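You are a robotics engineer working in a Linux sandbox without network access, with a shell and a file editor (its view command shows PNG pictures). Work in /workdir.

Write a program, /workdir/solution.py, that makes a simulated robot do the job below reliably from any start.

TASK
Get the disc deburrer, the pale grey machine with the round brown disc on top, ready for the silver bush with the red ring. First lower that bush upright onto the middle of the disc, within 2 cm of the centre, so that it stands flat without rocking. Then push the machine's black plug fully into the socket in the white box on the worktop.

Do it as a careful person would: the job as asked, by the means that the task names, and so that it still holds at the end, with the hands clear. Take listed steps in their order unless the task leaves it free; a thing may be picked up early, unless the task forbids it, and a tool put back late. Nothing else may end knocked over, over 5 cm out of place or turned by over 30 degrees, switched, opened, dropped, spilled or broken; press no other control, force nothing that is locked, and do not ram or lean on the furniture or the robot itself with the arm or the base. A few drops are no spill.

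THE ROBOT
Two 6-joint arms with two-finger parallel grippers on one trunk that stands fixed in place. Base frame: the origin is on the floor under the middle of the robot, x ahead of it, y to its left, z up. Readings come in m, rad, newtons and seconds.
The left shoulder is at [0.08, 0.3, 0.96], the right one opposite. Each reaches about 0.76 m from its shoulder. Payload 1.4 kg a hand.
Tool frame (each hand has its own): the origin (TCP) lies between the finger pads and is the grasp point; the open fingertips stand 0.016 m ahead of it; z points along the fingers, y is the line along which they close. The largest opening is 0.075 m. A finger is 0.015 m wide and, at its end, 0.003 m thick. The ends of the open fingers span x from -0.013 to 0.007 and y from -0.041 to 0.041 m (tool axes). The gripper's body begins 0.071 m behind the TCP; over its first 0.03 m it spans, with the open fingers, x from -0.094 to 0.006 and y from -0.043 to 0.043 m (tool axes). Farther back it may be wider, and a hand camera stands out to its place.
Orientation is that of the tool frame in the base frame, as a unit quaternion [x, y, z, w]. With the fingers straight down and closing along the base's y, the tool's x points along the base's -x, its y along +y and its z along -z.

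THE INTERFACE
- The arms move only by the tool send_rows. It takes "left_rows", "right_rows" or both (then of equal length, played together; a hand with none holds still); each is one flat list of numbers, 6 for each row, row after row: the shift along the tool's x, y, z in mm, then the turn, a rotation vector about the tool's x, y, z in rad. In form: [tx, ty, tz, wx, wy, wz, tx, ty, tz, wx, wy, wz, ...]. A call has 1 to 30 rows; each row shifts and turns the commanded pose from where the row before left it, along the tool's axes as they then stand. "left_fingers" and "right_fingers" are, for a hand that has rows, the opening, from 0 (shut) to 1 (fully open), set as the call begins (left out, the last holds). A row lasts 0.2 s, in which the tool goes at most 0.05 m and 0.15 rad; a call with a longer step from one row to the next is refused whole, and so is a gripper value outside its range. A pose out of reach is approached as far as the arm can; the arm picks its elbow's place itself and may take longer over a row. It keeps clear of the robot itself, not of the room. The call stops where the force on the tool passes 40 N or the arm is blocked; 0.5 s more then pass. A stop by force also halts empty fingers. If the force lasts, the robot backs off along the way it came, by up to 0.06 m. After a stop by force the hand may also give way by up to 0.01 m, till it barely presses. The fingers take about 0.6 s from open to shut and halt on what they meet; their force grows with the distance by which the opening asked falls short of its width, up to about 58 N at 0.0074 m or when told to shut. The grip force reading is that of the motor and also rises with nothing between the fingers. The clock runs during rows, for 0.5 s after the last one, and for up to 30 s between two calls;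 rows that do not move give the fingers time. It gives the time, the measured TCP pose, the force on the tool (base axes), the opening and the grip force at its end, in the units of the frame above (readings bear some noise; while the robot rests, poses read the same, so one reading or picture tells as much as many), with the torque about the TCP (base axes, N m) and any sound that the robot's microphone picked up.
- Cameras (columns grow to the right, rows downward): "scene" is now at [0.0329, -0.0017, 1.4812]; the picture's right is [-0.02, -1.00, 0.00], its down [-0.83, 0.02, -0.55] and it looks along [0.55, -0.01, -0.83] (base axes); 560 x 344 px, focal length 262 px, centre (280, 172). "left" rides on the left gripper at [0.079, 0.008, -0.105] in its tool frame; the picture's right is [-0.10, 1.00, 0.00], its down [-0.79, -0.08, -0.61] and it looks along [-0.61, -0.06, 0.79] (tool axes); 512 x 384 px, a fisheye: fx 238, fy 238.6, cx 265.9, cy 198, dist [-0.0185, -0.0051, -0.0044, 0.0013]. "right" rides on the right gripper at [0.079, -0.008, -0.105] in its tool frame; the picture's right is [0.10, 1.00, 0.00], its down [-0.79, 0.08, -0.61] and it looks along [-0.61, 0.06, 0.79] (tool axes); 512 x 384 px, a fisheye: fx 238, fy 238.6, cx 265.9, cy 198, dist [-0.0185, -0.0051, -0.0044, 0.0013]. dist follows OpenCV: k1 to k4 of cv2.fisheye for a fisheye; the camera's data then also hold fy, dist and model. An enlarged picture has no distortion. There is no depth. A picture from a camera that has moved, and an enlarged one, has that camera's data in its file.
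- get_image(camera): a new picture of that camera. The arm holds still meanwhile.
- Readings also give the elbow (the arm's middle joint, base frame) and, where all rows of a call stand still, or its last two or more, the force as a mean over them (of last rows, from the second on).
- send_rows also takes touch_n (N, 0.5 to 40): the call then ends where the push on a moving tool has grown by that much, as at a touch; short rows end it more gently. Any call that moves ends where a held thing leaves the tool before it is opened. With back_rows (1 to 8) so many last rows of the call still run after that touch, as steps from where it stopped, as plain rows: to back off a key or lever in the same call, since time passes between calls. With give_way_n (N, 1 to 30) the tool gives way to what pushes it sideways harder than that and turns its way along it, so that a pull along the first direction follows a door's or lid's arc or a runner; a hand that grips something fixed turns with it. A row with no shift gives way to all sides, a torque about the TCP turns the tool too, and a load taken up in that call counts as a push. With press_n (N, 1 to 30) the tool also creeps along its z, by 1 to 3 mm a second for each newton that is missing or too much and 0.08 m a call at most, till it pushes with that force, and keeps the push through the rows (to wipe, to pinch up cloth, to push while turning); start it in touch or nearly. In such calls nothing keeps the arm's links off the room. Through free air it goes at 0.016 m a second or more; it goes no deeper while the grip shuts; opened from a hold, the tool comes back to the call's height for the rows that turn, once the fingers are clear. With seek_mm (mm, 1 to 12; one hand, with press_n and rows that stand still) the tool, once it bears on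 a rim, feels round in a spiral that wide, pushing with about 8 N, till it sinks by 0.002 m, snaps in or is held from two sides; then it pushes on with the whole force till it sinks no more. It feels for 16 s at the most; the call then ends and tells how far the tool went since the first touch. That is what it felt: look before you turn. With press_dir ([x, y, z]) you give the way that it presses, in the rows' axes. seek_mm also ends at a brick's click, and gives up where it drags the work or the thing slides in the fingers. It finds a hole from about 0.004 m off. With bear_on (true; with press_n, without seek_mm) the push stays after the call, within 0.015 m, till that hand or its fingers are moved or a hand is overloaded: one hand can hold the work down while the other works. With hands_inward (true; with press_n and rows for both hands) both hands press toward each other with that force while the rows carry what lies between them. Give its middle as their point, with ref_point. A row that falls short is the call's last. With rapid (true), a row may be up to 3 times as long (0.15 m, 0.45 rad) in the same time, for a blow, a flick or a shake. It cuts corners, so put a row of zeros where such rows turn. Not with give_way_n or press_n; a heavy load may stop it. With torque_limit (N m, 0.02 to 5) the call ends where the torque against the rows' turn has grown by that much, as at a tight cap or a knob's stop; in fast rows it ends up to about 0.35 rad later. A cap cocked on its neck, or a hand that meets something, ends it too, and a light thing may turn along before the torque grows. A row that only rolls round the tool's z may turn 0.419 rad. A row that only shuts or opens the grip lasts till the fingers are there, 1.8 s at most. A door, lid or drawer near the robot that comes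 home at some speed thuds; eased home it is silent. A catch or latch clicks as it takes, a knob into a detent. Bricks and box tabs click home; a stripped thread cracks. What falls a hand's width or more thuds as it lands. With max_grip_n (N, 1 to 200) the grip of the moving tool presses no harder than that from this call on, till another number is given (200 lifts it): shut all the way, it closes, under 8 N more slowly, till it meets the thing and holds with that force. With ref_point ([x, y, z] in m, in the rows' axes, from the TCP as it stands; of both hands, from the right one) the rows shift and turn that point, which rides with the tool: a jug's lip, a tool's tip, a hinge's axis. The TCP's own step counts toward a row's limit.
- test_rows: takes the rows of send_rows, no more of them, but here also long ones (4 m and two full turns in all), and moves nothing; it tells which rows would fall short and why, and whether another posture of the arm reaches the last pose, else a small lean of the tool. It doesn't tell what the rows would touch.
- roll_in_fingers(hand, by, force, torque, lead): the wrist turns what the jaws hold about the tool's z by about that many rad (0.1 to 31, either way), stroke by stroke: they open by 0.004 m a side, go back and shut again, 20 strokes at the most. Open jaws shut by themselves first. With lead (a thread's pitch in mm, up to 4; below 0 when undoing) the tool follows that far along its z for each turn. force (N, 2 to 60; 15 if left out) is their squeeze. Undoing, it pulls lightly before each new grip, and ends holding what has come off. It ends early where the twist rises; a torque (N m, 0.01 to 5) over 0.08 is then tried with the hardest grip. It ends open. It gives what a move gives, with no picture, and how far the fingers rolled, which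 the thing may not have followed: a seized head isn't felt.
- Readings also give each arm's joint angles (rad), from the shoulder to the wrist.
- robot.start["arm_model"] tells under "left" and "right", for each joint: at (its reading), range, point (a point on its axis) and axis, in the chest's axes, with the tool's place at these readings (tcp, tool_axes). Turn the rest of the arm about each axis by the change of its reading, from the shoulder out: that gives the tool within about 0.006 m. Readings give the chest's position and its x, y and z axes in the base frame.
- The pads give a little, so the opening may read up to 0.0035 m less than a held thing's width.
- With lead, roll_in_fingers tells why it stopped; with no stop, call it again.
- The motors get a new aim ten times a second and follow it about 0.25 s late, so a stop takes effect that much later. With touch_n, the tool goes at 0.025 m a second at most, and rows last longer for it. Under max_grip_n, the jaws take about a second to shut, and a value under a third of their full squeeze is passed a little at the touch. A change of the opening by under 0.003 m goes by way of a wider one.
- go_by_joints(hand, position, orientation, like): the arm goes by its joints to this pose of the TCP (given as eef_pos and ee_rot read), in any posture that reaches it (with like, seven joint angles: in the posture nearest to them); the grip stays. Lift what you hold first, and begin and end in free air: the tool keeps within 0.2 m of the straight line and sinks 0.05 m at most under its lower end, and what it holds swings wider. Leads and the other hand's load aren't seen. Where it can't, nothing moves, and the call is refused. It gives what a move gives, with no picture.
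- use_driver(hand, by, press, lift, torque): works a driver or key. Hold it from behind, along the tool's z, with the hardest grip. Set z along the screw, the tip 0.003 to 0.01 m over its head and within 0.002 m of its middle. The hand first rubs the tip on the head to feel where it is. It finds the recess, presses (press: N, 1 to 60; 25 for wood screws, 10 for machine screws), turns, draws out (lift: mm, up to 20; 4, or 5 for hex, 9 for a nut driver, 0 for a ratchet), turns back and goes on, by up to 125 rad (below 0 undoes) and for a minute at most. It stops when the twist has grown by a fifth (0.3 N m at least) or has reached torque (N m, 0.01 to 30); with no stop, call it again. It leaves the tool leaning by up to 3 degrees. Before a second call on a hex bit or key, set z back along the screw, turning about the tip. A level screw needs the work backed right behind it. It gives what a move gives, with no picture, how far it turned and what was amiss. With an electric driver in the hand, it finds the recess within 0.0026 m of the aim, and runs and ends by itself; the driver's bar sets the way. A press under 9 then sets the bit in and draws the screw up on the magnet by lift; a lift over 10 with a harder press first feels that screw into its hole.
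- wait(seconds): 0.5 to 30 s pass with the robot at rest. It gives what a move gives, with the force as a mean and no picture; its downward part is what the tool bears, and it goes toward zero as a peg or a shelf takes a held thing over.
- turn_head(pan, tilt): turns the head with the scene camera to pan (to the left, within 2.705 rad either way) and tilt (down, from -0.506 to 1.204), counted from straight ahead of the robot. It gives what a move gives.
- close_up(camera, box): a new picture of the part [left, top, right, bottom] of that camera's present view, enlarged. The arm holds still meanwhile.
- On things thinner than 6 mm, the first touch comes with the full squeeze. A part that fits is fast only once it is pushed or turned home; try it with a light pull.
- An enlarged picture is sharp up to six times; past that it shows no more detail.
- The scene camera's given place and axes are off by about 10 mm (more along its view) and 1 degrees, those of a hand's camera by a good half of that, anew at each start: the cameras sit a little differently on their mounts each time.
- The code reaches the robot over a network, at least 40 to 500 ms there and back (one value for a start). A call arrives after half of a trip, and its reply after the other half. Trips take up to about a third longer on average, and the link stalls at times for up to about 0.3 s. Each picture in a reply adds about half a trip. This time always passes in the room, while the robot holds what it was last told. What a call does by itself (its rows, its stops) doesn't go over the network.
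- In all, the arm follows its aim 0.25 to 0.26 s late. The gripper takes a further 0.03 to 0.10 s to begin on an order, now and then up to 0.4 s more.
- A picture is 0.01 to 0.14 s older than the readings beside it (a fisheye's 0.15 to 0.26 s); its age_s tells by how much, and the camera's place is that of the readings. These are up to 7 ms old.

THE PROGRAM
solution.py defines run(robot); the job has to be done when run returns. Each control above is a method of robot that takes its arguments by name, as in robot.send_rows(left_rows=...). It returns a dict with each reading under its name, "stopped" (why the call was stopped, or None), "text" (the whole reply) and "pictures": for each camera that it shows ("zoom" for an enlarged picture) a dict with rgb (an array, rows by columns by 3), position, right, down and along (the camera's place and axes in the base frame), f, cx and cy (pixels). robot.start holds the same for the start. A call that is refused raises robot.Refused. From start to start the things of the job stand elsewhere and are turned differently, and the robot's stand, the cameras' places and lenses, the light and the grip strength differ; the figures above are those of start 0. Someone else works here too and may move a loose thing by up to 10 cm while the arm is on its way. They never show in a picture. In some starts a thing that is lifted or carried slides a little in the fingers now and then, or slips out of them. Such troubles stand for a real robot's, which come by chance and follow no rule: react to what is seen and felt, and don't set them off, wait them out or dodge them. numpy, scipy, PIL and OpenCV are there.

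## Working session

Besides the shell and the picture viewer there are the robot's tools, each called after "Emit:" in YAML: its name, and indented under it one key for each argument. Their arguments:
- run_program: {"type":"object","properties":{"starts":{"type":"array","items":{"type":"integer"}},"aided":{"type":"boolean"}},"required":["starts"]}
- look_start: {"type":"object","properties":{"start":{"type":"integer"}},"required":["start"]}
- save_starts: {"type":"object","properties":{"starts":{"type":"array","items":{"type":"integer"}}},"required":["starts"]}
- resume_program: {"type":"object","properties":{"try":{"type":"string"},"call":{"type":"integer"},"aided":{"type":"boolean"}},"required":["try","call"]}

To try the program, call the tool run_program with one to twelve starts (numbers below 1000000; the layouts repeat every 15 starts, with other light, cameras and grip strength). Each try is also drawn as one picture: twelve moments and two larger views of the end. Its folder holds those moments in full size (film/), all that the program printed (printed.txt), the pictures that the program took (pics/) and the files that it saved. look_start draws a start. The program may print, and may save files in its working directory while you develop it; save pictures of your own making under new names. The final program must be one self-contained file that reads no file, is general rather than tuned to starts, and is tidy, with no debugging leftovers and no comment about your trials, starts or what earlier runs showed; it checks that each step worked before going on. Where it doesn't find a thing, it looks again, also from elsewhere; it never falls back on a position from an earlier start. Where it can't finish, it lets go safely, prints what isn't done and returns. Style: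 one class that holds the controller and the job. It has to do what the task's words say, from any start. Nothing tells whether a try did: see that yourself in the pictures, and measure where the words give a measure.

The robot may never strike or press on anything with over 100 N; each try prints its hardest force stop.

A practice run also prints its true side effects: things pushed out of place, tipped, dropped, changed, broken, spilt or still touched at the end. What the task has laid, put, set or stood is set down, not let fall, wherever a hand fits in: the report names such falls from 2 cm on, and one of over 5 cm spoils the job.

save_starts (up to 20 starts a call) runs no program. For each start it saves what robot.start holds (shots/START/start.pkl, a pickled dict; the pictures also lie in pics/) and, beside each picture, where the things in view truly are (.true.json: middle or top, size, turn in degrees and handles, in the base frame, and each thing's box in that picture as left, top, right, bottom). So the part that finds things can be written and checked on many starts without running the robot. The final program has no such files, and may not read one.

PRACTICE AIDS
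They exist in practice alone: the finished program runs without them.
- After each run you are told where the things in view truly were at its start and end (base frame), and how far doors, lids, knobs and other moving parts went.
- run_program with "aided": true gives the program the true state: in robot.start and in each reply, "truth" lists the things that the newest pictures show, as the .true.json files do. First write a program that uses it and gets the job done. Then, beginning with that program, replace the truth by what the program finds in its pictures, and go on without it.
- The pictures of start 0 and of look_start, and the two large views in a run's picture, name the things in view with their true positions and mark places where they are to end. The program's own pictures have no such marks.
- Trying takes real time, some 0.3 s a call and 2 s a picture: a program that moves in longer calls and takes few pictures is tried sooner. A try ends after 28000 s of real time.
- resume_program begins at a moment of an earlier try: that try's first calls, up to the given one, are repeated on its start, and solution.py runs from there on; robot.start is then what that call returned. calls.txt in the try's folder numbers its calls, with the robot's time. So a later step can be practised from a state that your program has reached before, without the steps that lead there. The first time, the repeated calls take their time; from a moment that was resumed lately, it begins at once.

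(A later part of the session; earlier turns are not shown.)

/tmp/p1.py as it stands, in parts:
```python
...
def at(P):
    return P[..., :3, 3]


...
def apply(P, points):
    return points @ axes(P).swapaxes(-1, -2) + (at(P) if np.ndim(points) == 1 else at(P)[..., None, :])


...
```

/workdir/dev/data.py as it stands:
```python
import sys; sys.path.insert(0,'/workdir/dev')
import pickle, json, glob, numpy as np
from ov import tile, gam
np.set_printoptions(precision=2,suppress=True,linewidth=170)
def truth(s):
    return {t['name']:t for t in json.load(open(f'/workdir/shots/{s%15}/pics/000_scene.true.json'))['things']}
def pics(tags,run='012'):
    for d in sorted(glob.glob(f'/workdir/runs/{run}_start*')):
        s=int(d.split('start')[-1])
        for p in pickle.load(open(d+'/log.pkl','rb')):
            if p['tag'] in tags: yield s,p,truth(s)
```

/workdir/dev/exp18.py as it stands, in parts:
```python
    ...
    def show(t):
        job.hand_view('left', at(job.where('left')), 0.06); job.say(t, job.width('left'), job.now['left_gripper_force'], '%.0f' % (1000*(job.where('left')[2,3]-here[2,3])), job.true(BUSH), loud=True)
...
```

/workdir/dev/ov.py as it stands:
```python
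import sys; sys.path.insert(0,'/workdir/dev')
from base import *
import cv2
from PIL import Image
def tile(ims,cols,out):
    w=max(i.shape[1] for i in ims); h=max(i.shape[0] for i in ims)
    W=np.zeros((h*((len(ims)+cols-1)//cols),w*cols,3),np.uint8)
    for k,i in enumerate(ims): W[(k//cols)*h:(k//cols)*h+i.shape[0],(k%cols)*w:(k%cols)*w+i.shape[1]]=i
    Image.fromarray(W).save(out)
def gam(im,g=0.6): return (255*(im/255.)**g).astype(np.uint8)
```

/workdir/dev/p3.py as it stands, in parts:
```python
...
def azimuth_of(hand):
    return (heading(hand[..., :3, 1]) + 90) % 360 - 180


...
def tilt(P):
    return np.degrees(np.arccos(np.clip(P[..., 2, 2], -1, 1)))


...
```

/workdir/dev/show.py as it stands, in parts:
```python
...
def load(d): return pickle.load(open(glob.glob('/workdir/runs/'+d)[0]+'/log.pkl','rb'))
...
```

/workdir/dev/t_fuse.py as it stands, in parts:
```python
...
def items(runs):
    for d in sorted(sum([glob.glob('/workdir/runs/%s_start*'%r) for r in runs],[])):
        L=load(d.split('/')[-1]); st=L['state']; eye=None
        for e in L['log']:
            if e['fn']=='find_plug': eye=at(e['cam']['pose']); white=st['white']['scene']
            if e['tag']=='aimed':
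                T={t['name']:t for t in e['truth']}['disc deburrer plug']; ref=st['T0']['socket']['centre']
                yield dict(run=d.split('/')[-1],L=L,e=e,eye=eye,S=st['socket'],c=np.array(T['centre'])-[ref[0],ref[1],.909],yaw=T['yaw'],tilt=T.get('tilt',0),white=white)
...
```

```bash
cd /workdir/dev; cat lp.py; cat show.py; ls /workdir/runs/077_start71 /workdir/runs/077_start71/film
```

```text
# lp.py RUN tag,tag : indices of pictures with these tags
exec(open('/workdir/dev/show.py').read().split("if __name__")[0])
ims=[]; size=int(sys.argv[1])
for spec in sys.argv[2:]:
    d,_,sel=spec.partition('@'); L=load(d); tags,_,sl=sel.partition('@')
    ks=sorted({e['pic'] for e in L['log'] if e['tag'] in tags.split(',') and e['fn'] in ('find_plug','snap')})
    if sl: ks=eval('ks[%s]'%sl)
    ims+=[picture(L,k,size,marks=os.environ.get('M','1')=='1') for k in ks]
tile(ims,max(1,min(len(ims),1320//size)),'/workdir/dev/t.png')
# show.py run_dir [fn substr] [first:last] : tiles the logged fits
exec(open('/workdir/dev/dv.py').read())
import glob
SH=dict(find_socket='socket_outline',find_machine='machine_outline',find_bush='bush_outline',find_plug='plug_outline',find_held_plug='held_outline')
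def load(d): return pickle.load(open(glob.glob('/workdir/runs/'+d)[0]+'/log.pkl','rb'))
def camof(L,e):
    c=e['cam']; R=axes(c['pose'])
    cam=camera(dict(rgb=L['pics'][e['pic']],right=R[:,0],down=R[:,1],along=R[:,2],position=at(c['pose']),f=c['f'],cx=c['centre'][0],cy=c['centre'][1])); cam['screens']=[cuboid(*b) if isinstance(b,tuple) else b for b in c['screens']]; return cam
def picture(L,k,size=360,marks=True):
    rgb=L['pics'][k]; im=gam(rgb,0.7).copy(); txt=''
    for e in L['log']:
        if e['pic']!=k: continue
        o=e['out']; o=o[0][0] if isinstance(o,tuple) else o
        txt=txt or '%d t%.0f %s'%(k,e['t'],e['tag'])
        if o and o['pose'] is not None:
            txt+=' %s%.2f'%(e['fn'][5],o['score'])
            _,uv,_,_,_,w,_=seen_as(camof(L,e),globals()[SH[e['fn']]],o['pose'])
            for q in uv[w>0]*marks: cv2.circle(im,tuple(int(round(x*16)) for x in q),16,(0,255,0) if e['fn'] in('find_socket','find_machine') else (255,0,255),-1,cv2.LINE_AA,4)
    if rgb.shape[0]!=344: im=im[::-1,::-1]
    im=cv2.resize(im,None,fx=size/im.shape[1],fy=size/im.shape[1],interpolation=cv2.INTER_AREA).copy()
    cv2.putText(im,txt,(3,14),0,0.45,(0,0,0),3); cv2.putText(im,txt,(3,14),0,0.45,(255,255,0),1)
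    return im
if __name__=='__main__':
    ims=[]; size=int(sys.argv[1])
    for spec in sys.argv[2:]:
        d,_,sel=spec.partition('@'); L=load(d); ks=list(range(len(L['pics'])))
        if sel: ks=eval('ks[%s]'%sel) if ':' in sel else [ks[int(i)] for i in sel.split(',')]
        ims+=[picture(L,k,size) for k in ks]
    tile(ims,max(1,min(len(ims),1300//size)),'/workdir/dev/t.png')
/workdir/runs/077_start71:
calls.txt
film
film.png
lines.txt
log.pkl
pics
printed.txt
solution.py

/workdir/runs/077_start71/film:
00_0s.png
01_21s.png
02_58s.png
03_81s.png
04_120s.png
05_193s.png
06_241s.png
07_336s.png
08_418s.png
09_522s.png
10_736s.png
11_796s.png
```

```bash
cd /workdir/dev; M=0 python3 lp.py 440 '077_start71@hover,low,at,lifted,over,aim@:12'
```

```text
(no output)
```

View /workdir/dev/t.png

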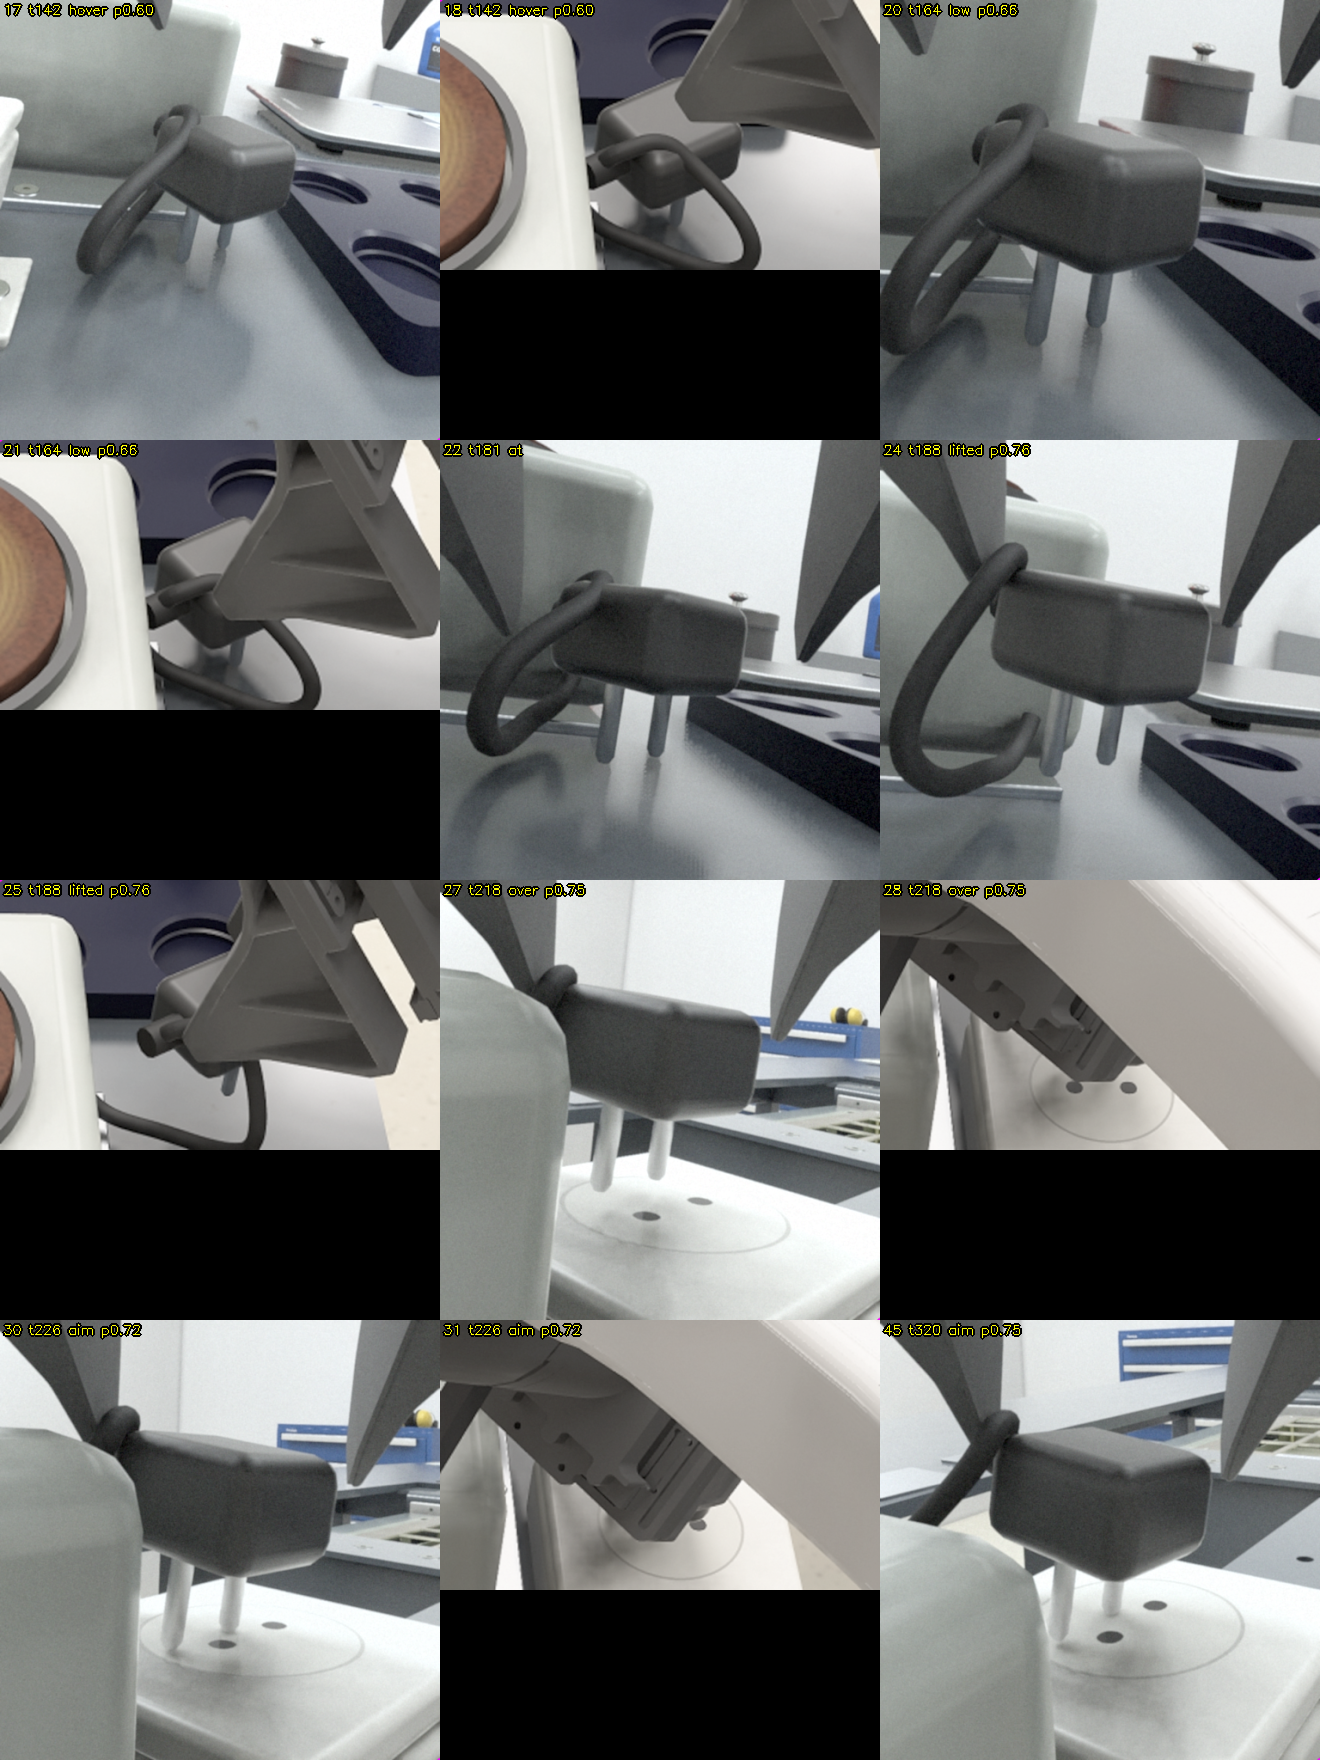

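```bash
cd /workdir/dev; sed -n '/ 177 \|^.177 /,$p' /workdir/runs/077_start86/lines.txt | cut -c1-190 | head -50; M=0 python3 lp.py 440 '077_start86@ledge,hover,low,at@9:18'
```

```text
 177 390.6 plug head2 0.68 0.85 w43 [ 78.5 -20.2 -23.9] yaw 177 tilt 45 TRUE [ 78. -22. -23.] yaw 176.0 tilt 45
*177 390.6 sunk 0.0 TRUE [ 78. -22. -23.] yaw 176.0 tilt 45
*177 390.6 plan e 86 kind (-48, 0) lean 40 yaw -0 roll 0 az 49 open 66 slant 0.5 gap 2.6 pads 1.1 seat 0.1 cost 2.18 [ 3.8  3.5 15.9]
 180 440.9 settle right 1.6 1 [-0.1 -0.2  1.6 -0.2 -0.3 -0.2] lead [ 0.4  1.2 -7.9  0.3  1.1 -0. ]
 182 442.2 bearings right False 0.51 0.98 [0. 0. 0. 0. 0. 0.]
 184 442.2 plug hover 0.61 0.85 w38 [ 78.3 -20.2 -23.8] yaw 177 tilt 45 TRUE [ 78. -22. -23.] yaw 176.0 tilt 45
*184 442.2 plan e 86 kind (-48, 0) lean 40 yaw -0 roll 0 az 49 open 66 slant 0.5 gap 2.8 pads 1.1 seat 0.1 cost 1.96 [ 3.8  3.5 15.9]
 188 462.4 settle right 7.4 3 [ 2.5 -2.   6.6  0.1 -1.2 -0.2] lead [ -8.3   6.6 -16.5  -0.1   3.6   0.2]
 190 463.6 bearings right False 0.44 1.00 [0. 0. 0. 0. 0. 0.]
 192 463.6 plug low 0.70 0.84 w48 [ 78.3 -20.3 -23.7] yaw 177 tilt 45 TRUE [ 78. -22. -23.] yaw 176.0 tilt 45
 193 470.6 settle right 21.4 1 [ 6.9 -6.6 19.2 -0.5 -3.  -0.8] lead [-15.1  13.2 -31.4   0.4   6.6   1. ]
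 193 470.6 settle right 33.4 0 [ 11.7 -10.7  29.4  -0.5  -3.   -0.8] lead [-15.1  13.2 -31.4   0.4   6.6   1. ]
*193 470.6 short [ 11.7 -10.7  29.4] TRUE [ 78. -22. -23.] yaw 176.0 tilt 45
*196 473.9 open TRUE [ 78. -22. -23.] yaw 176.0 tilt 45
 200 480.6 bearings right True 0.70 1.00 [-1.8  1.5  0.   0.4  0.6 -0.2]
 202 480.6 plug head 0.55 1.00 w9 [101.8   7.1 -16.4] yaw 10 tilt 64 TRUE [ 78. -22. -23.] yaw 176.0 tilt 45
 204 480.6 plug head2 0.40 1.00 w3 [102.3   8.8 -16.9] yaw 10 tilt 65 TRUE [ 78. -22. -23.] yaw 176.0 tilt 45
 207 505.8 bearings right True 0.71 0.93 [ 0.1 -0.4 -0.5 -0.   0.1 -0.1]
 209 505.8 plug head 0.67 1.00 w20 [ 76.4 -31.  -20.8] yaw 170 tilt 36 TRUE [ 78. -22. -23.] yaw 176.0 tilt 45
 211 505.8 plug head2 0.50 0.84 w19 [ 79.2 -20.8 -28.1] yaw 173 tilt 34 TRUE [ 78. -22. -23.] yaw 176.0 tilt 45
*211 505.8 sunk 0.0 TRUE [ 78. -22. -23.] yaw 176.0 tilt 45
*211 505.8 plan e 82 kind (0, 0) lean 20 yaw 0 roll 5 az 80 open 47 slant 0.6 gap 0.5 pads 0.5 seat 0.1 cost 1.98 [-0.  10.9 11.4]
 214 553.6 settle right 1.3 1 [-0.1  0.7  1.1  0.  -0.2 -0.1] lead [ 0.3  2.2 -2.9  0.4  0.3  0.4]
 216 554.9 bearings right True 0.51 1.00 [-0.4  2.3  0.2 -0.3 -0.1  0. ]
 218 554.9 plug hover 0.70 0.85 w47 [ 78.4 -20.1 -24.1] yaw 177 tilt 44 TRUE [ 78. -22. -23.] yaw 176.0 tilt 45
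*218 554.9 plan e 86 kind (-48, 0) lean 25 yaw -0 roll 0 az 48 open 66 slant 0.5 gap 2.7 pads 1.3 seat 0.3 cost 2.70 [ 2.6  2.3 18.1]
 222 576.4 settle right 2.5 2 [ 0.4 -0.4 -2.4  0.   0.1 -0.2] lead [-0.8 -0.5  4.8  0.3  0.2  0.1]
 224 577.9 bearings right True 0.52 1.00 [-0.2 -1.7 -1.5  0.1  0.   0.1]
 226 577.9 plug hover 0.67 0.85 w49 [ 78.9 -20.4 -24.1] yaw 176 tilt 45 TRUE [ 78. -22. -23.] yaw 176.0 tilt 45
*226 577.9 plan e 86 kind (-48, 0) lean 25 yaw -0 roll 0 az 48 open 66 slant 0.5 gap 2.6 pads 1.3 seat 0.3 cost 2.61 [ 2.6  2.3 18.1]
 229 596.7 settle right 2.7 2 [-1.2 -0.   2.5  0.5  0.1  0. ] lead [ 1.9  1.1  5.5 -0.8 -0.7 -0.2]
 231 598.2 bearings right True 0.51 1.00 [-0.1 -0.6 -0.5  0.1  0.1 -0. ]
 233 598.2 plug low 0.65 0.82 w39 [ 78.7 -19.4 -24. ] yaw 176 tilt 44 TRUE [ 78. -21. -23.] yaw 176.0 tilt 45
 237 609.0 settle right 10.0 4 [ 0.7  0.4 10.  -0.  -0.7 -0.1] lead [ -4.3   5.7 -27.7  -1.4   3.3   0.1]
 238 610.5 settle right 11.2 1 [ 5.4 -2.5  9.4  0.4 -0.9 -0.1] lead [ -9.8   8.2 -32.1  -1.9   4.2   0.3]
*238 610.5 short [ 5.4 -2.5  9.4] TRUE [ 75.  -2. -23.] yaw -152.0 tilt 45
*241 613.8 open TRUE [ 75.   0. -23.] yaw -151.0 tilt 45
 245 626.3 bearings right True 0.79 1.00 [-1.3  1.8  1.8  0.1 -0.   0.2]
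 247 626.3 plug head 0.55 0.80 w9 [36.3 33.5 21. ] yaw 178 tilt 4 TRUE [ 81.  -8. -21.] yaw 175.0 tilt 59
 249 626.3 plug head2 0.42 0.80 w5 [101.6  17.4 -18.2] yaw -100 tilt 64 TRUE [ 81.  -8. -21.] yaw 175.0 tilt 59
 252 654.5 bearings right True 0.75 0.93 [ 0.4 -0.8 -0.7 -0.   0.  -0.2]
 254 654.5 plug head 0.83 1.00 w31 [ 84.7  -4.3 -20.7] yaw 167 tilt 65 TRUE [ 81.  -8. -21.] yaw 175.0 tilt 59
 256 654.5 plug head2 0.65 0.91 w40 [ 81.2  -6.  -21. ] yaw 177 tilt 60 TRUE [ 81.  -8. -21.] yaw 175.0 tilt 59
*256 654.5 sunk -0.0 TRUE [ 81.  -8. -21.] yaw 175.0 tilt 59
*256 654.5 plan e 86 kind (-41, 0) lean 30 yaw 0 roll -0 az 63 open 63 slant 0.6 gap -0.3 pads 1.4 seat 0.0 cost 3.30 [ 2.1  2.4 14.1]
 260 710.0 settle right 4.2 1 [ 0.3 -0.6  4.1 -0.  -0.5 -0.3] lead [-0.7  3.7 -9.7  0.2  1.4  0.6]
 262 711.3 bearings right False 0.41 0.92 [0. 0. 0. 0. 0. 0.]
 264 711.3 plug hover 0.67 0.90 w47 [ 81.4  -6.  -20.9] yaw 176 tilt 59 TRUE [ 81.  -8. -21.] yaw 175.0 tilt 59
*264 711.3 plan e 85 kind (-41, 0) lean 30 yaw 0 roll -0 az 62 open 63 slant 0.6 gap 0.0 pads 1.4 seat 0.0 cost 3.00 [ 1.4  1.7 12.4]
 266 732.3 settle right 32.3 1 [ 9.4 -8.2 29.8  0.1 -4.5 -0.2] lead [-10.1  11.6 -33.9   0.1   5.9   0.7]
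```

View /workdir/dev/t.png

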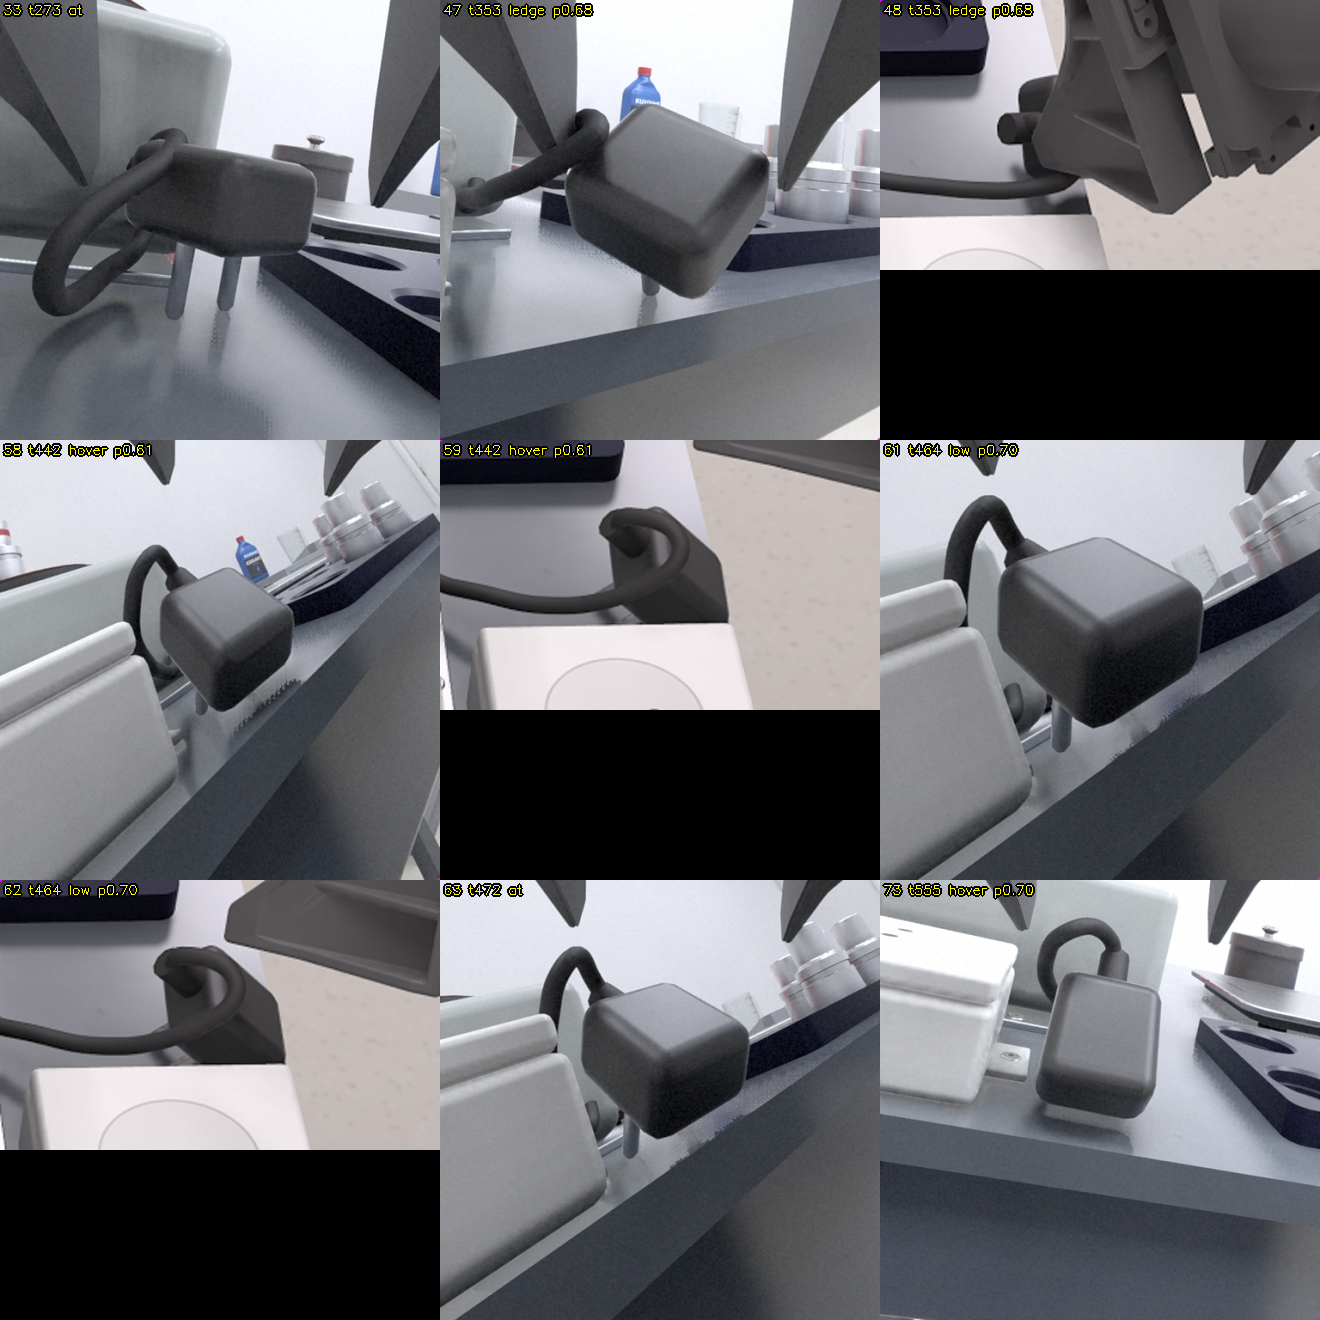

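```bash
cd /workdir/dev; cat mv.py; python3 mv.py 077_start86 440 474; python3 mv.py 077_start86 705 735; python3 - <<'E'
import pickle,numpy as np
L=pickle.load(open('/workdir/runs/077_start86/log.pkl','rb')); s=L['state']
print(s['arm']['right']['range']); print({k:(np.round(v[0][:3,3],3),np.round(v[1],3)) for k,v in s['boxes'].items()})
E
ls /workdir/runs/077_start86/film
```

```text
import sys,pickle,numpy as np
np.set_printoptions(precision=1,suppress=True,linewidth=170)
L=pickle.load(open('/workdir/runs/%s/log.pkl'%sys.argv[1],'rb')); a,b=float(sys.argv[2]),float(sys.argv[3])
S=L['state']['socket'][:3,3]
for hand,aim,read,where,q,f,w,t in L['state']['moves']:
    if a<=t<=b: print('%.1f'%t,hand[0],'aim',(aim[:3,3]-S)*1000,'read',(read[:3,3]-S)*1000,'lead',(aim[:3,3]-read[:3,3])*1000,'elbow %.2f'%q[2],'f',np.array(f),'w %.1f'%(w*1000))
440.9 r aim [ 83.4 -56.3  29.9] read [ 83.  -57.5  37.8] lead [ 0.4  1.2 -7.9] elbow 1.28 f [-2.   0.2  1.7] w 65.8
458.4 r aim [ 83.4 -56.3  29.9] read [ 82.6 -56.6  36.4] lead [ 0.8  0.3 -6.5] elbow 1.28 f [-1.2 -0.1  2.1] w 65.8
460.1 r aim [ 72.6 -47.6  13.8] read [ 75.9 -50.   19.9] lead [-3.3  2.4 -6.1] elbow 1.36 f [ 2.9 -1.9  2. ] w 65.8
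461.2 r aim [ 68.7 -45.3  10. ] read [ 74.5 -49.9  21.5] lead [ -5.8   4.6 -11.5] elbow 1.39 f [ 5.6 -1.9  3.3] w 65.8
462.4 r aim [ 66.2 -43.2   5.1] read [ 74.5 -49.8  21.6] lead [ -8.3   6.6 -16.5] elbow 1.39 f [ 5.9 -1.8  3.4] w 65.8
470.6 r aim [ 58.1 -36.2  -8.4] read [ 73.2 -49.4  22.9] lead [-15.1  13.2 -31.4] elbow 1.43 f [ 6.6 -4.4  5.3] w 65.8
473.9 r aim [ 58.1 -36.2  -8.4] read [ 73.1 -49.3  22.8] lead [-15.   13.1 -31.3] elbow 1.43 f [ 3.9 -3.2  5.8] w 74.6
708.9 r aim [ 91.1 -39.   30.4] read [ 91.6 -42.   37.7] lead [-0.5  3.  -7.3] elbow 1.07 f [-0.5  0.   2. ] w 62.8
710.0 r aim [ 90.8 -35.8  25.2] read [ 91.5 -39.5  34.9] lead [-0.7  3.7 -9.7] elbow 1.07 f [-11.5   1.2   1.1] w 62.8
730.6 r aim [ 90.8 -35.8  25.2] read [ 91.6 -39.3  35.1] lead [-0.8  3.5 -9.9] elbow 1.07 f [-4.4 -0.3  1.3] w 62.8
732.3 r aim [ 77.4 -26.9   6.6] read [ 87.5 -38.5  40.4] lead [-10.1  11.6 -33.9] elbow 1.19 f [ 6.6 -3.5  5.3] w 62.8
[[-2.58309  3.01942]
 [-1.53589  2.05949]
 [ 0.03491  3.05433]
 [-1.53589  1.53589]
 [ 0.03491  3.10669]
 [-2.05949  2.05949]]
{'table': (array([0.863, 0.203, 0.821]), array([0.4 , 0.4 , 0.05])), 'beyond': (array([ 0.872, -0.597,  0.821]), array([0.4 , 0.3 , 0.05])), 'socket': (array([ 0.567, -0.148,  0.89 ]), array([0.042, 0.042, 0.02 ])), 'case': (array([0.604, 0.001, 0.915]), array([0.08 , 0.085, 0.042])), 'disc': (array([0.604, 0.001, 0.963]), array([0.06 , 0.06 , 0.005])), 'bin': (array([0.649, 0.265, 0.916]), array([0.093, 0.059, 0.045])), 'bush': (array([0.603, 0.   , 0.996]), array([0.032, 0.032, 0.044]))}
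00_0s.png
01_22s.png
02_45s.png
03_79s.png
04_105s.png
05_165s.png
06_216s.png
07_284s.png
08_360s.png
09_537s.png
10_686s.png
11_814s.png
```

```bash
cd /workdir/dev; python3 - <<'E'
import cv2,numpy as np
a=[cv2.imread('/workdir/runs/077_start86/film/%s'%n) for n in ('09_537s.png','10_686s.png')]
print([x.shape for x in a])
b=cv2.imread('/workdir/start0/pics/000_scene.png'); print(b.shape)
a=[cv2.resize(x,(660,int(660*x.shape[0]/x.shape[1]))) for x in a]
b=cv2.resize(b,(1320,int(1320*b.shape[0]/b.shape[1])))
cv2.imwrite('t.png',np.vstack([np.hstack(a),b]))
E
```

```text
[(400, 640, 3), (400, 640, 3)]
(344, 560, 3)
```

View /workdir/dev/t.png

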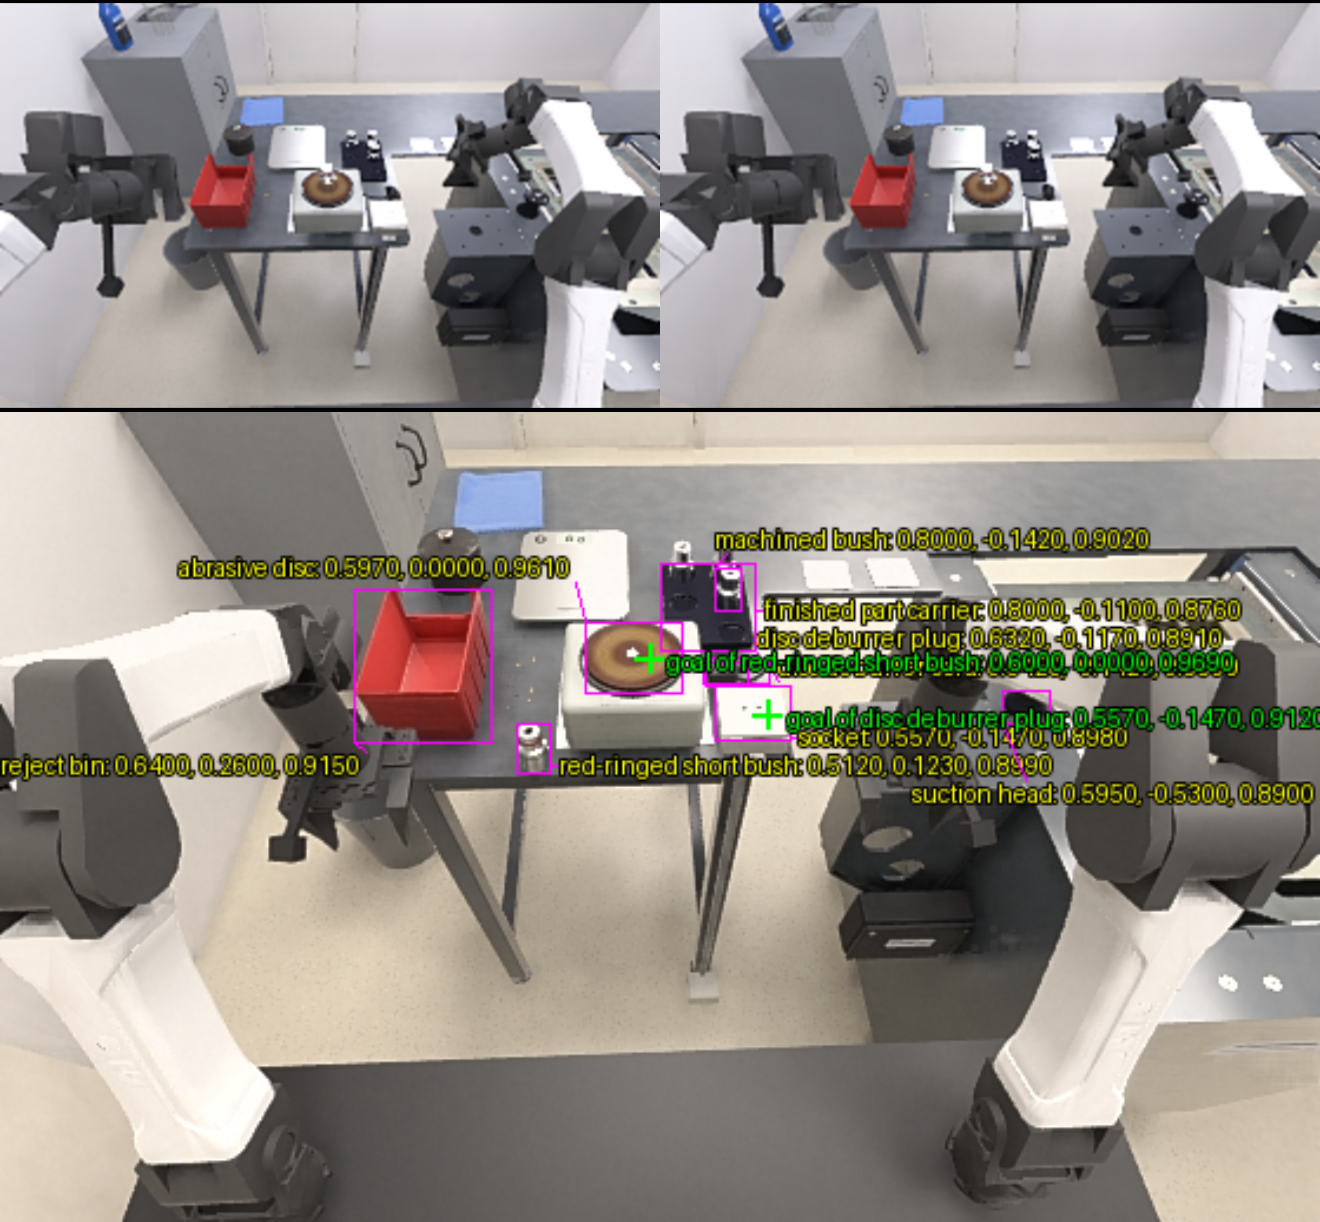

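```bash
cd /workdir/dev; cat dv.py | head -30; cat > t_blk.py <<'E'
exec(open('/workdir/dev/show.py').read().split("if __name__")[0])
np.set_printoptions(precision=3,suppress=True)
import glob,re
for d in sorted(glob.glob('/workdir/runs/07[3-7]_start*')):
    try: L=pickle.load(open(d+'/log.pkl','rb'))
    except Exception: continue
    s=L['state']
    if 'socket' not in s: continue
    low=[]
    for hand,aim,read,where,q,f,w,t in s['moves']:
        if hand=='right':
            c=apply(where,np.array([0.082,-0.008,-0.112]))-at(s['socket'])
            wr=apply(where,np.array([0,0,-0.2]))-at(s['socket'])
            if c[2]<0.0: low.append((c[2],t,c,wr,180-tilt(where),azimuth_of(where),at(aim)-at(read)))
    low.sort(key=lambda x:x[0])
    if low: print(d[14:], 'sock',at(s['socket']),len(low))
    last=[]
    for z,t,c,wr,le,az,lead in low:
        if any(abs(t-x)<40 for x in last): continue
        last.append(t); print('    t%.0f cam'%t,c,'wrist',wr,'lean %.0f az %.0f'%(le,az),'lead',lead)
E
OMP_NUM_THREADS=1 python3 t_blk.py | cut -c1-150 | tail -60
```

```text
import os
import pickle, sys, time
exec(open('/workdir/dev/p1.py').read()); exec(open('/workdir/dev/p2.py').read()); exec(open('/workdir/dev/p3.py').read())
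from ov import tile, gam
from data import truth, pics
np.set_printoptions(precision=2,suppress=True,linewidth=170)
def crop(rgb,cam,c,items,ppm=2.4,n=220,flip=False,g=0.7):
    u=project(cam,c); k=ppm*1000/scale(cam,c)
    M=np.array([[k,0,0],[0,k,0]],float)*(-1 if flip else 1); M[:,2]=n/2-M[:,:2]@u
    im=gam(cv2.warpAffine(rgb,M,(n,n),flags=cv2.INTER_CUBIC),g)
    for shape,P,col in items:
        _,uv,_,_,_,w,_=seen_as(cam,shape,P)
        for q in uv[w>0]@M[:,:2].T+M[:,2]:
            cv2.circle(im,tuple(int(round(x*16)) for x in q),10,col,-1,cv2.LINE_AA,4)
    return im
def yaw(P): return np.degrees(np.arctan2(P[1,0],P[0,0]))
def tune(keys,items,shape,sigma,rounds=3,step=0.0008,reach=0.0015,steps={},**kw):
    """items: [cam,P]"""
    def ev(keep=False):
        tot=0
        for it in items:
            f=fit(it[0],shape,it[1],sigma,reach,prior=it[2] if len(it)>2 else None,**kw); tot+=f['score']
            if keep: it[1]=f['pose']
        return tot/len(items)
    best=ev(True)
    for r in range(rounds):
        for k in keys:
            for d in(1,-1):
                d*=steps.get(k,step)/2**r; mv=False
                while True:
073_start5 sock [ 0.606 -0.143  0.908] 12
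    t769 cam [-0.006 -0.196 -0.025] wrist [-0.017 -0.22   0.093] lean 56 az 54 lead [-0.001  0.004 -0.006]
    t528 cam [ 0.091 -0.208 -0.004] wrist [ 0.019 -0.222  0.091] lean 54 az 98 lead [-0.003  0.004 -0.003]
    t383 cam [ 0.095 -0.208 -0.002] wrist [ 0.02  -0.224  0.091] lean 55 az 99 lead [-0.     0.005 -0.002]
074_start36 sock [ 0.565 -0.162  0.91 ] 3
    t366 cam [ 0.023 -0.102 -0.013] wrist [ 0.023 -0.132  0.104] lean 55 az 51 lead [-0.001  0.003  0.011]
074_start43 sock [ 0.601 -0.2    0.926] 2
    t912 cam [-0.058 -0.021 -0.003] wrist [-0.083 -0.016  0.115] lean 55 az 3 lead [ 0.018 -0.006 -0.01 ]
075_start43 sock [ 0.601 -0.2    0.926] 3
    t461 cam [-0.059 -0.162 -0.088] wrist [-0.042 -0.206  0.023] lean 64 az 80 lead [ 0.02  -0.008  0.021]
076_start50 sock [ 0.63  -0.132  0.914] 28
    t354 cam [ 0.114 -0.205 -0.053] wrist [ 0.036 -0.28   0.001] lean 87 az 85 lead [ 0.003 -0.008 -0.03 ]
    t1164 cam [ 0.019 -0.22  -0.017] wrist [-0.006 -0.223  0.1  ] lean 49 az 69 lead [-0.001  0.009  0.   ]
    t757 cam [ 0.082 -0.205 -0.005] wrist [ 0.016 -0.217  0.095] lean 53 az 94 lead [ 0.001 -0.001 -0.002]
    t635 cam [ 0.081 -0.21  -0.003] wrist [ 0.012 -0.227  0.094] lean 55 az 97 lead [0.001 0.    0.009]
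076_start56 sock [ 0.571 -0.14   0.897] 76
    t896 cam [ 0.09  -0.094 -0.081] wrist [ 0.082 -0.168  0.014] lean 81 az 77 lead [ 0.004 -0.006 -0.017]
    t758 cam [ 0.097 -0.097 -0.073] wrist [ 0.083 -0.167  0.024] lean 80 az 75 lead [-0.005  0.003 -0.021]
    t632 cam [ 0.088 -0.097 -0.068] wrist [ 0.081 -0.168  0.03 ] lean 79 az 74 lead [-0.007 -0.    -0.028]
    t412 cam [ 0.088 -0.105 -0.062] wrist [ 0.087 -0.189  0.024] lean 86 az 76 lead [-0.002  0.004 -0.01 ]
    t1008 cam [ 0.158 -0.103 -0.051] wrist [ 0.102 -0.168  0.033] lean 83 az 77 lead [ 0.002 -0.002 -0.016]
    t1110 cam [ 0.166 -0.102 -0.046] wrist [ 0.106 -0.169  0.034] lean 83 az 81 lead [ 0.    -0.003 -0.017]
    t346 cam [ 0.067 -0.116 -0.045] wrist [ 0.063 -0.181  0.056] lean 74 az 67 lead [-0.003  0.002 -0.004]
    t854 cam [ 0.071 -0.131 -0.019] wrist [ 0.051 -0.188  0.086] lean 73 az 68 lead [0.005 0.003 0.006]
    t505 cam [ 0.121 -0.126 -0.012] wrist [ 0.079 -0.192  0.08 ] lean 79 az 82 lead [-0.001  0.003 -0.006]
076_start59 sock [ 0.511 -0.159  0.903] 2
    t354 cam [ 0.083 -0.222 -0.005] wrist [ 0.057 -0.226  0.113] lean 44 az 96 lead [-0.001 -0.002  0.003]
077_start101 sock [ 0.552 -0.153  0.919] 17
    t757 cam [ 0.004 -0.142 -0.029] wrist [ 0.009 -0.226  0.057] lean 81 az 60 lead [-0.017  0.01  -0.039]
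    t632 cam [-0.004 -0.141 -0.025] wrist [-0.012 -0.227  0.059] lean 84 az 57 lead [-0.012  0.007 -0.041]
    t517 cam [-0.022 -0.154 -0.002] wrist [-0.047 -0.167  0.115] lean 57 az 39 lead [-0.016 -0.035 -0.031]
077_start35 sock [ 0.614 -0.136  0.912] 8
    t304 cam [ 0.01  -0.202 -0.018] wrist [-0.015 -0.212  0.1  ] lean 53 az 63 lead [-0.001  0.003 -0.002]
077_start65 sock [ 0.62  -0.149  0.905] 6
    t449 cam [ 0.006 -0.202 -0.024] wrist [-0.018 -0.221  0.093] lean 56 az 61 lead [-0.005  0.011 -0.009]
077_start71 sock [ 0.571 -0.152  0.912] 16
    t638 cam [-0.031 -0.108 -0.068] wrist [-0.117 -0.151  0.005] lean 96 az 30 lead [0.012 0.008 0.01 ]
    t177 cam [ 0.062 -0.113 -0.006] wrist [ 0.037 -0.132  0.11 ] lean 56 az 68 lead [0.001 0.001 0.009]
    t522 cam [-0.071 -0.151 -0.003] wrist [-0.074 -0.19   0.111] lean 54 az 22 lead [ 0.007 -0.038 -0.017]
077_start74 sock [ 0.513 -0.129  0.903] 2
    t370 cam [ 0.077 -0.218 -0.007] wrist [ 0.054 -0.222  0.111] lean 45 az 94 lead [-0.002 -0.    -0.007]
077_start80 sock [ 0.589 -0.148  0.911] 17
    t435 cam [ 0.018 -0.209 -0.033] wrist [-0.01  -0.236  0.081] lean 61 az 64 lead [-0.007  0.015 -0.002]
    t514 cam [-0.052 -0.126 -0.02 ] wrist [-0.055 -0.175  0.09 ] lean 56 az 17 lead [0.001 0.002 0.006]
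    t346 cam [ 0.021 -0.207 -0.02 ] wrist [-0.011 -0.216  0.096] lean 53 az 68 lead [-0.001  0.003 -0.002]
077_start86 sock [ 0.567 -0.148  0.91 ] 23
    t474 cam [-0.014 -0.137 -0.027] wrist [-0.024 -0.214  0.066] lean 77 az 49 lead [-0.015  0.013 -0.031]
    t746 cam [ 0.019 -0.134 -0.025] wrist [ 0.014 -0.221  0.058] lean 85 az 63 lead [-0.023  0.023 -0.066]
    t614 cam [-0.011 -0.146 -0.015] wrist [ 0.004 -0.207  0.088] lean 65 az 49 lead [-0.011  0.008 -0.031]
    t357 cam [-0.02  -0.157 -0.002] wrist [-0.045 -0.165  0.115] lean 55 az 39 lead [-0.007 -0.052 -0.026]
    t270 cam [ 0.064 -0.111 -0.001] wrist [ 0.038 -0.128  0.116] lean 55 az 70 lead [0.003 0.001 0.004]
    t182 cam [ 0.062 -0.11  -0.   ] wrist [ 0.04  -0.119  0.118] lean 51 az 69 lead [-0.001  0.002  0.007]
077_start95 sock [ 0.611 -0.153  0.914] 13
    t355 cam [ 0.011 -0.205 -0.024] wrist [-0.012 -0.224  0.093] lean 57 az 63 lead [-0.002  0.007 -0.006]
    t496 cam [-0.162  0.015 -0.007] wrist [-0.212  0.038  0.101] lean 69 az -9 lead [-0.029 -0.012 -0.058]
```

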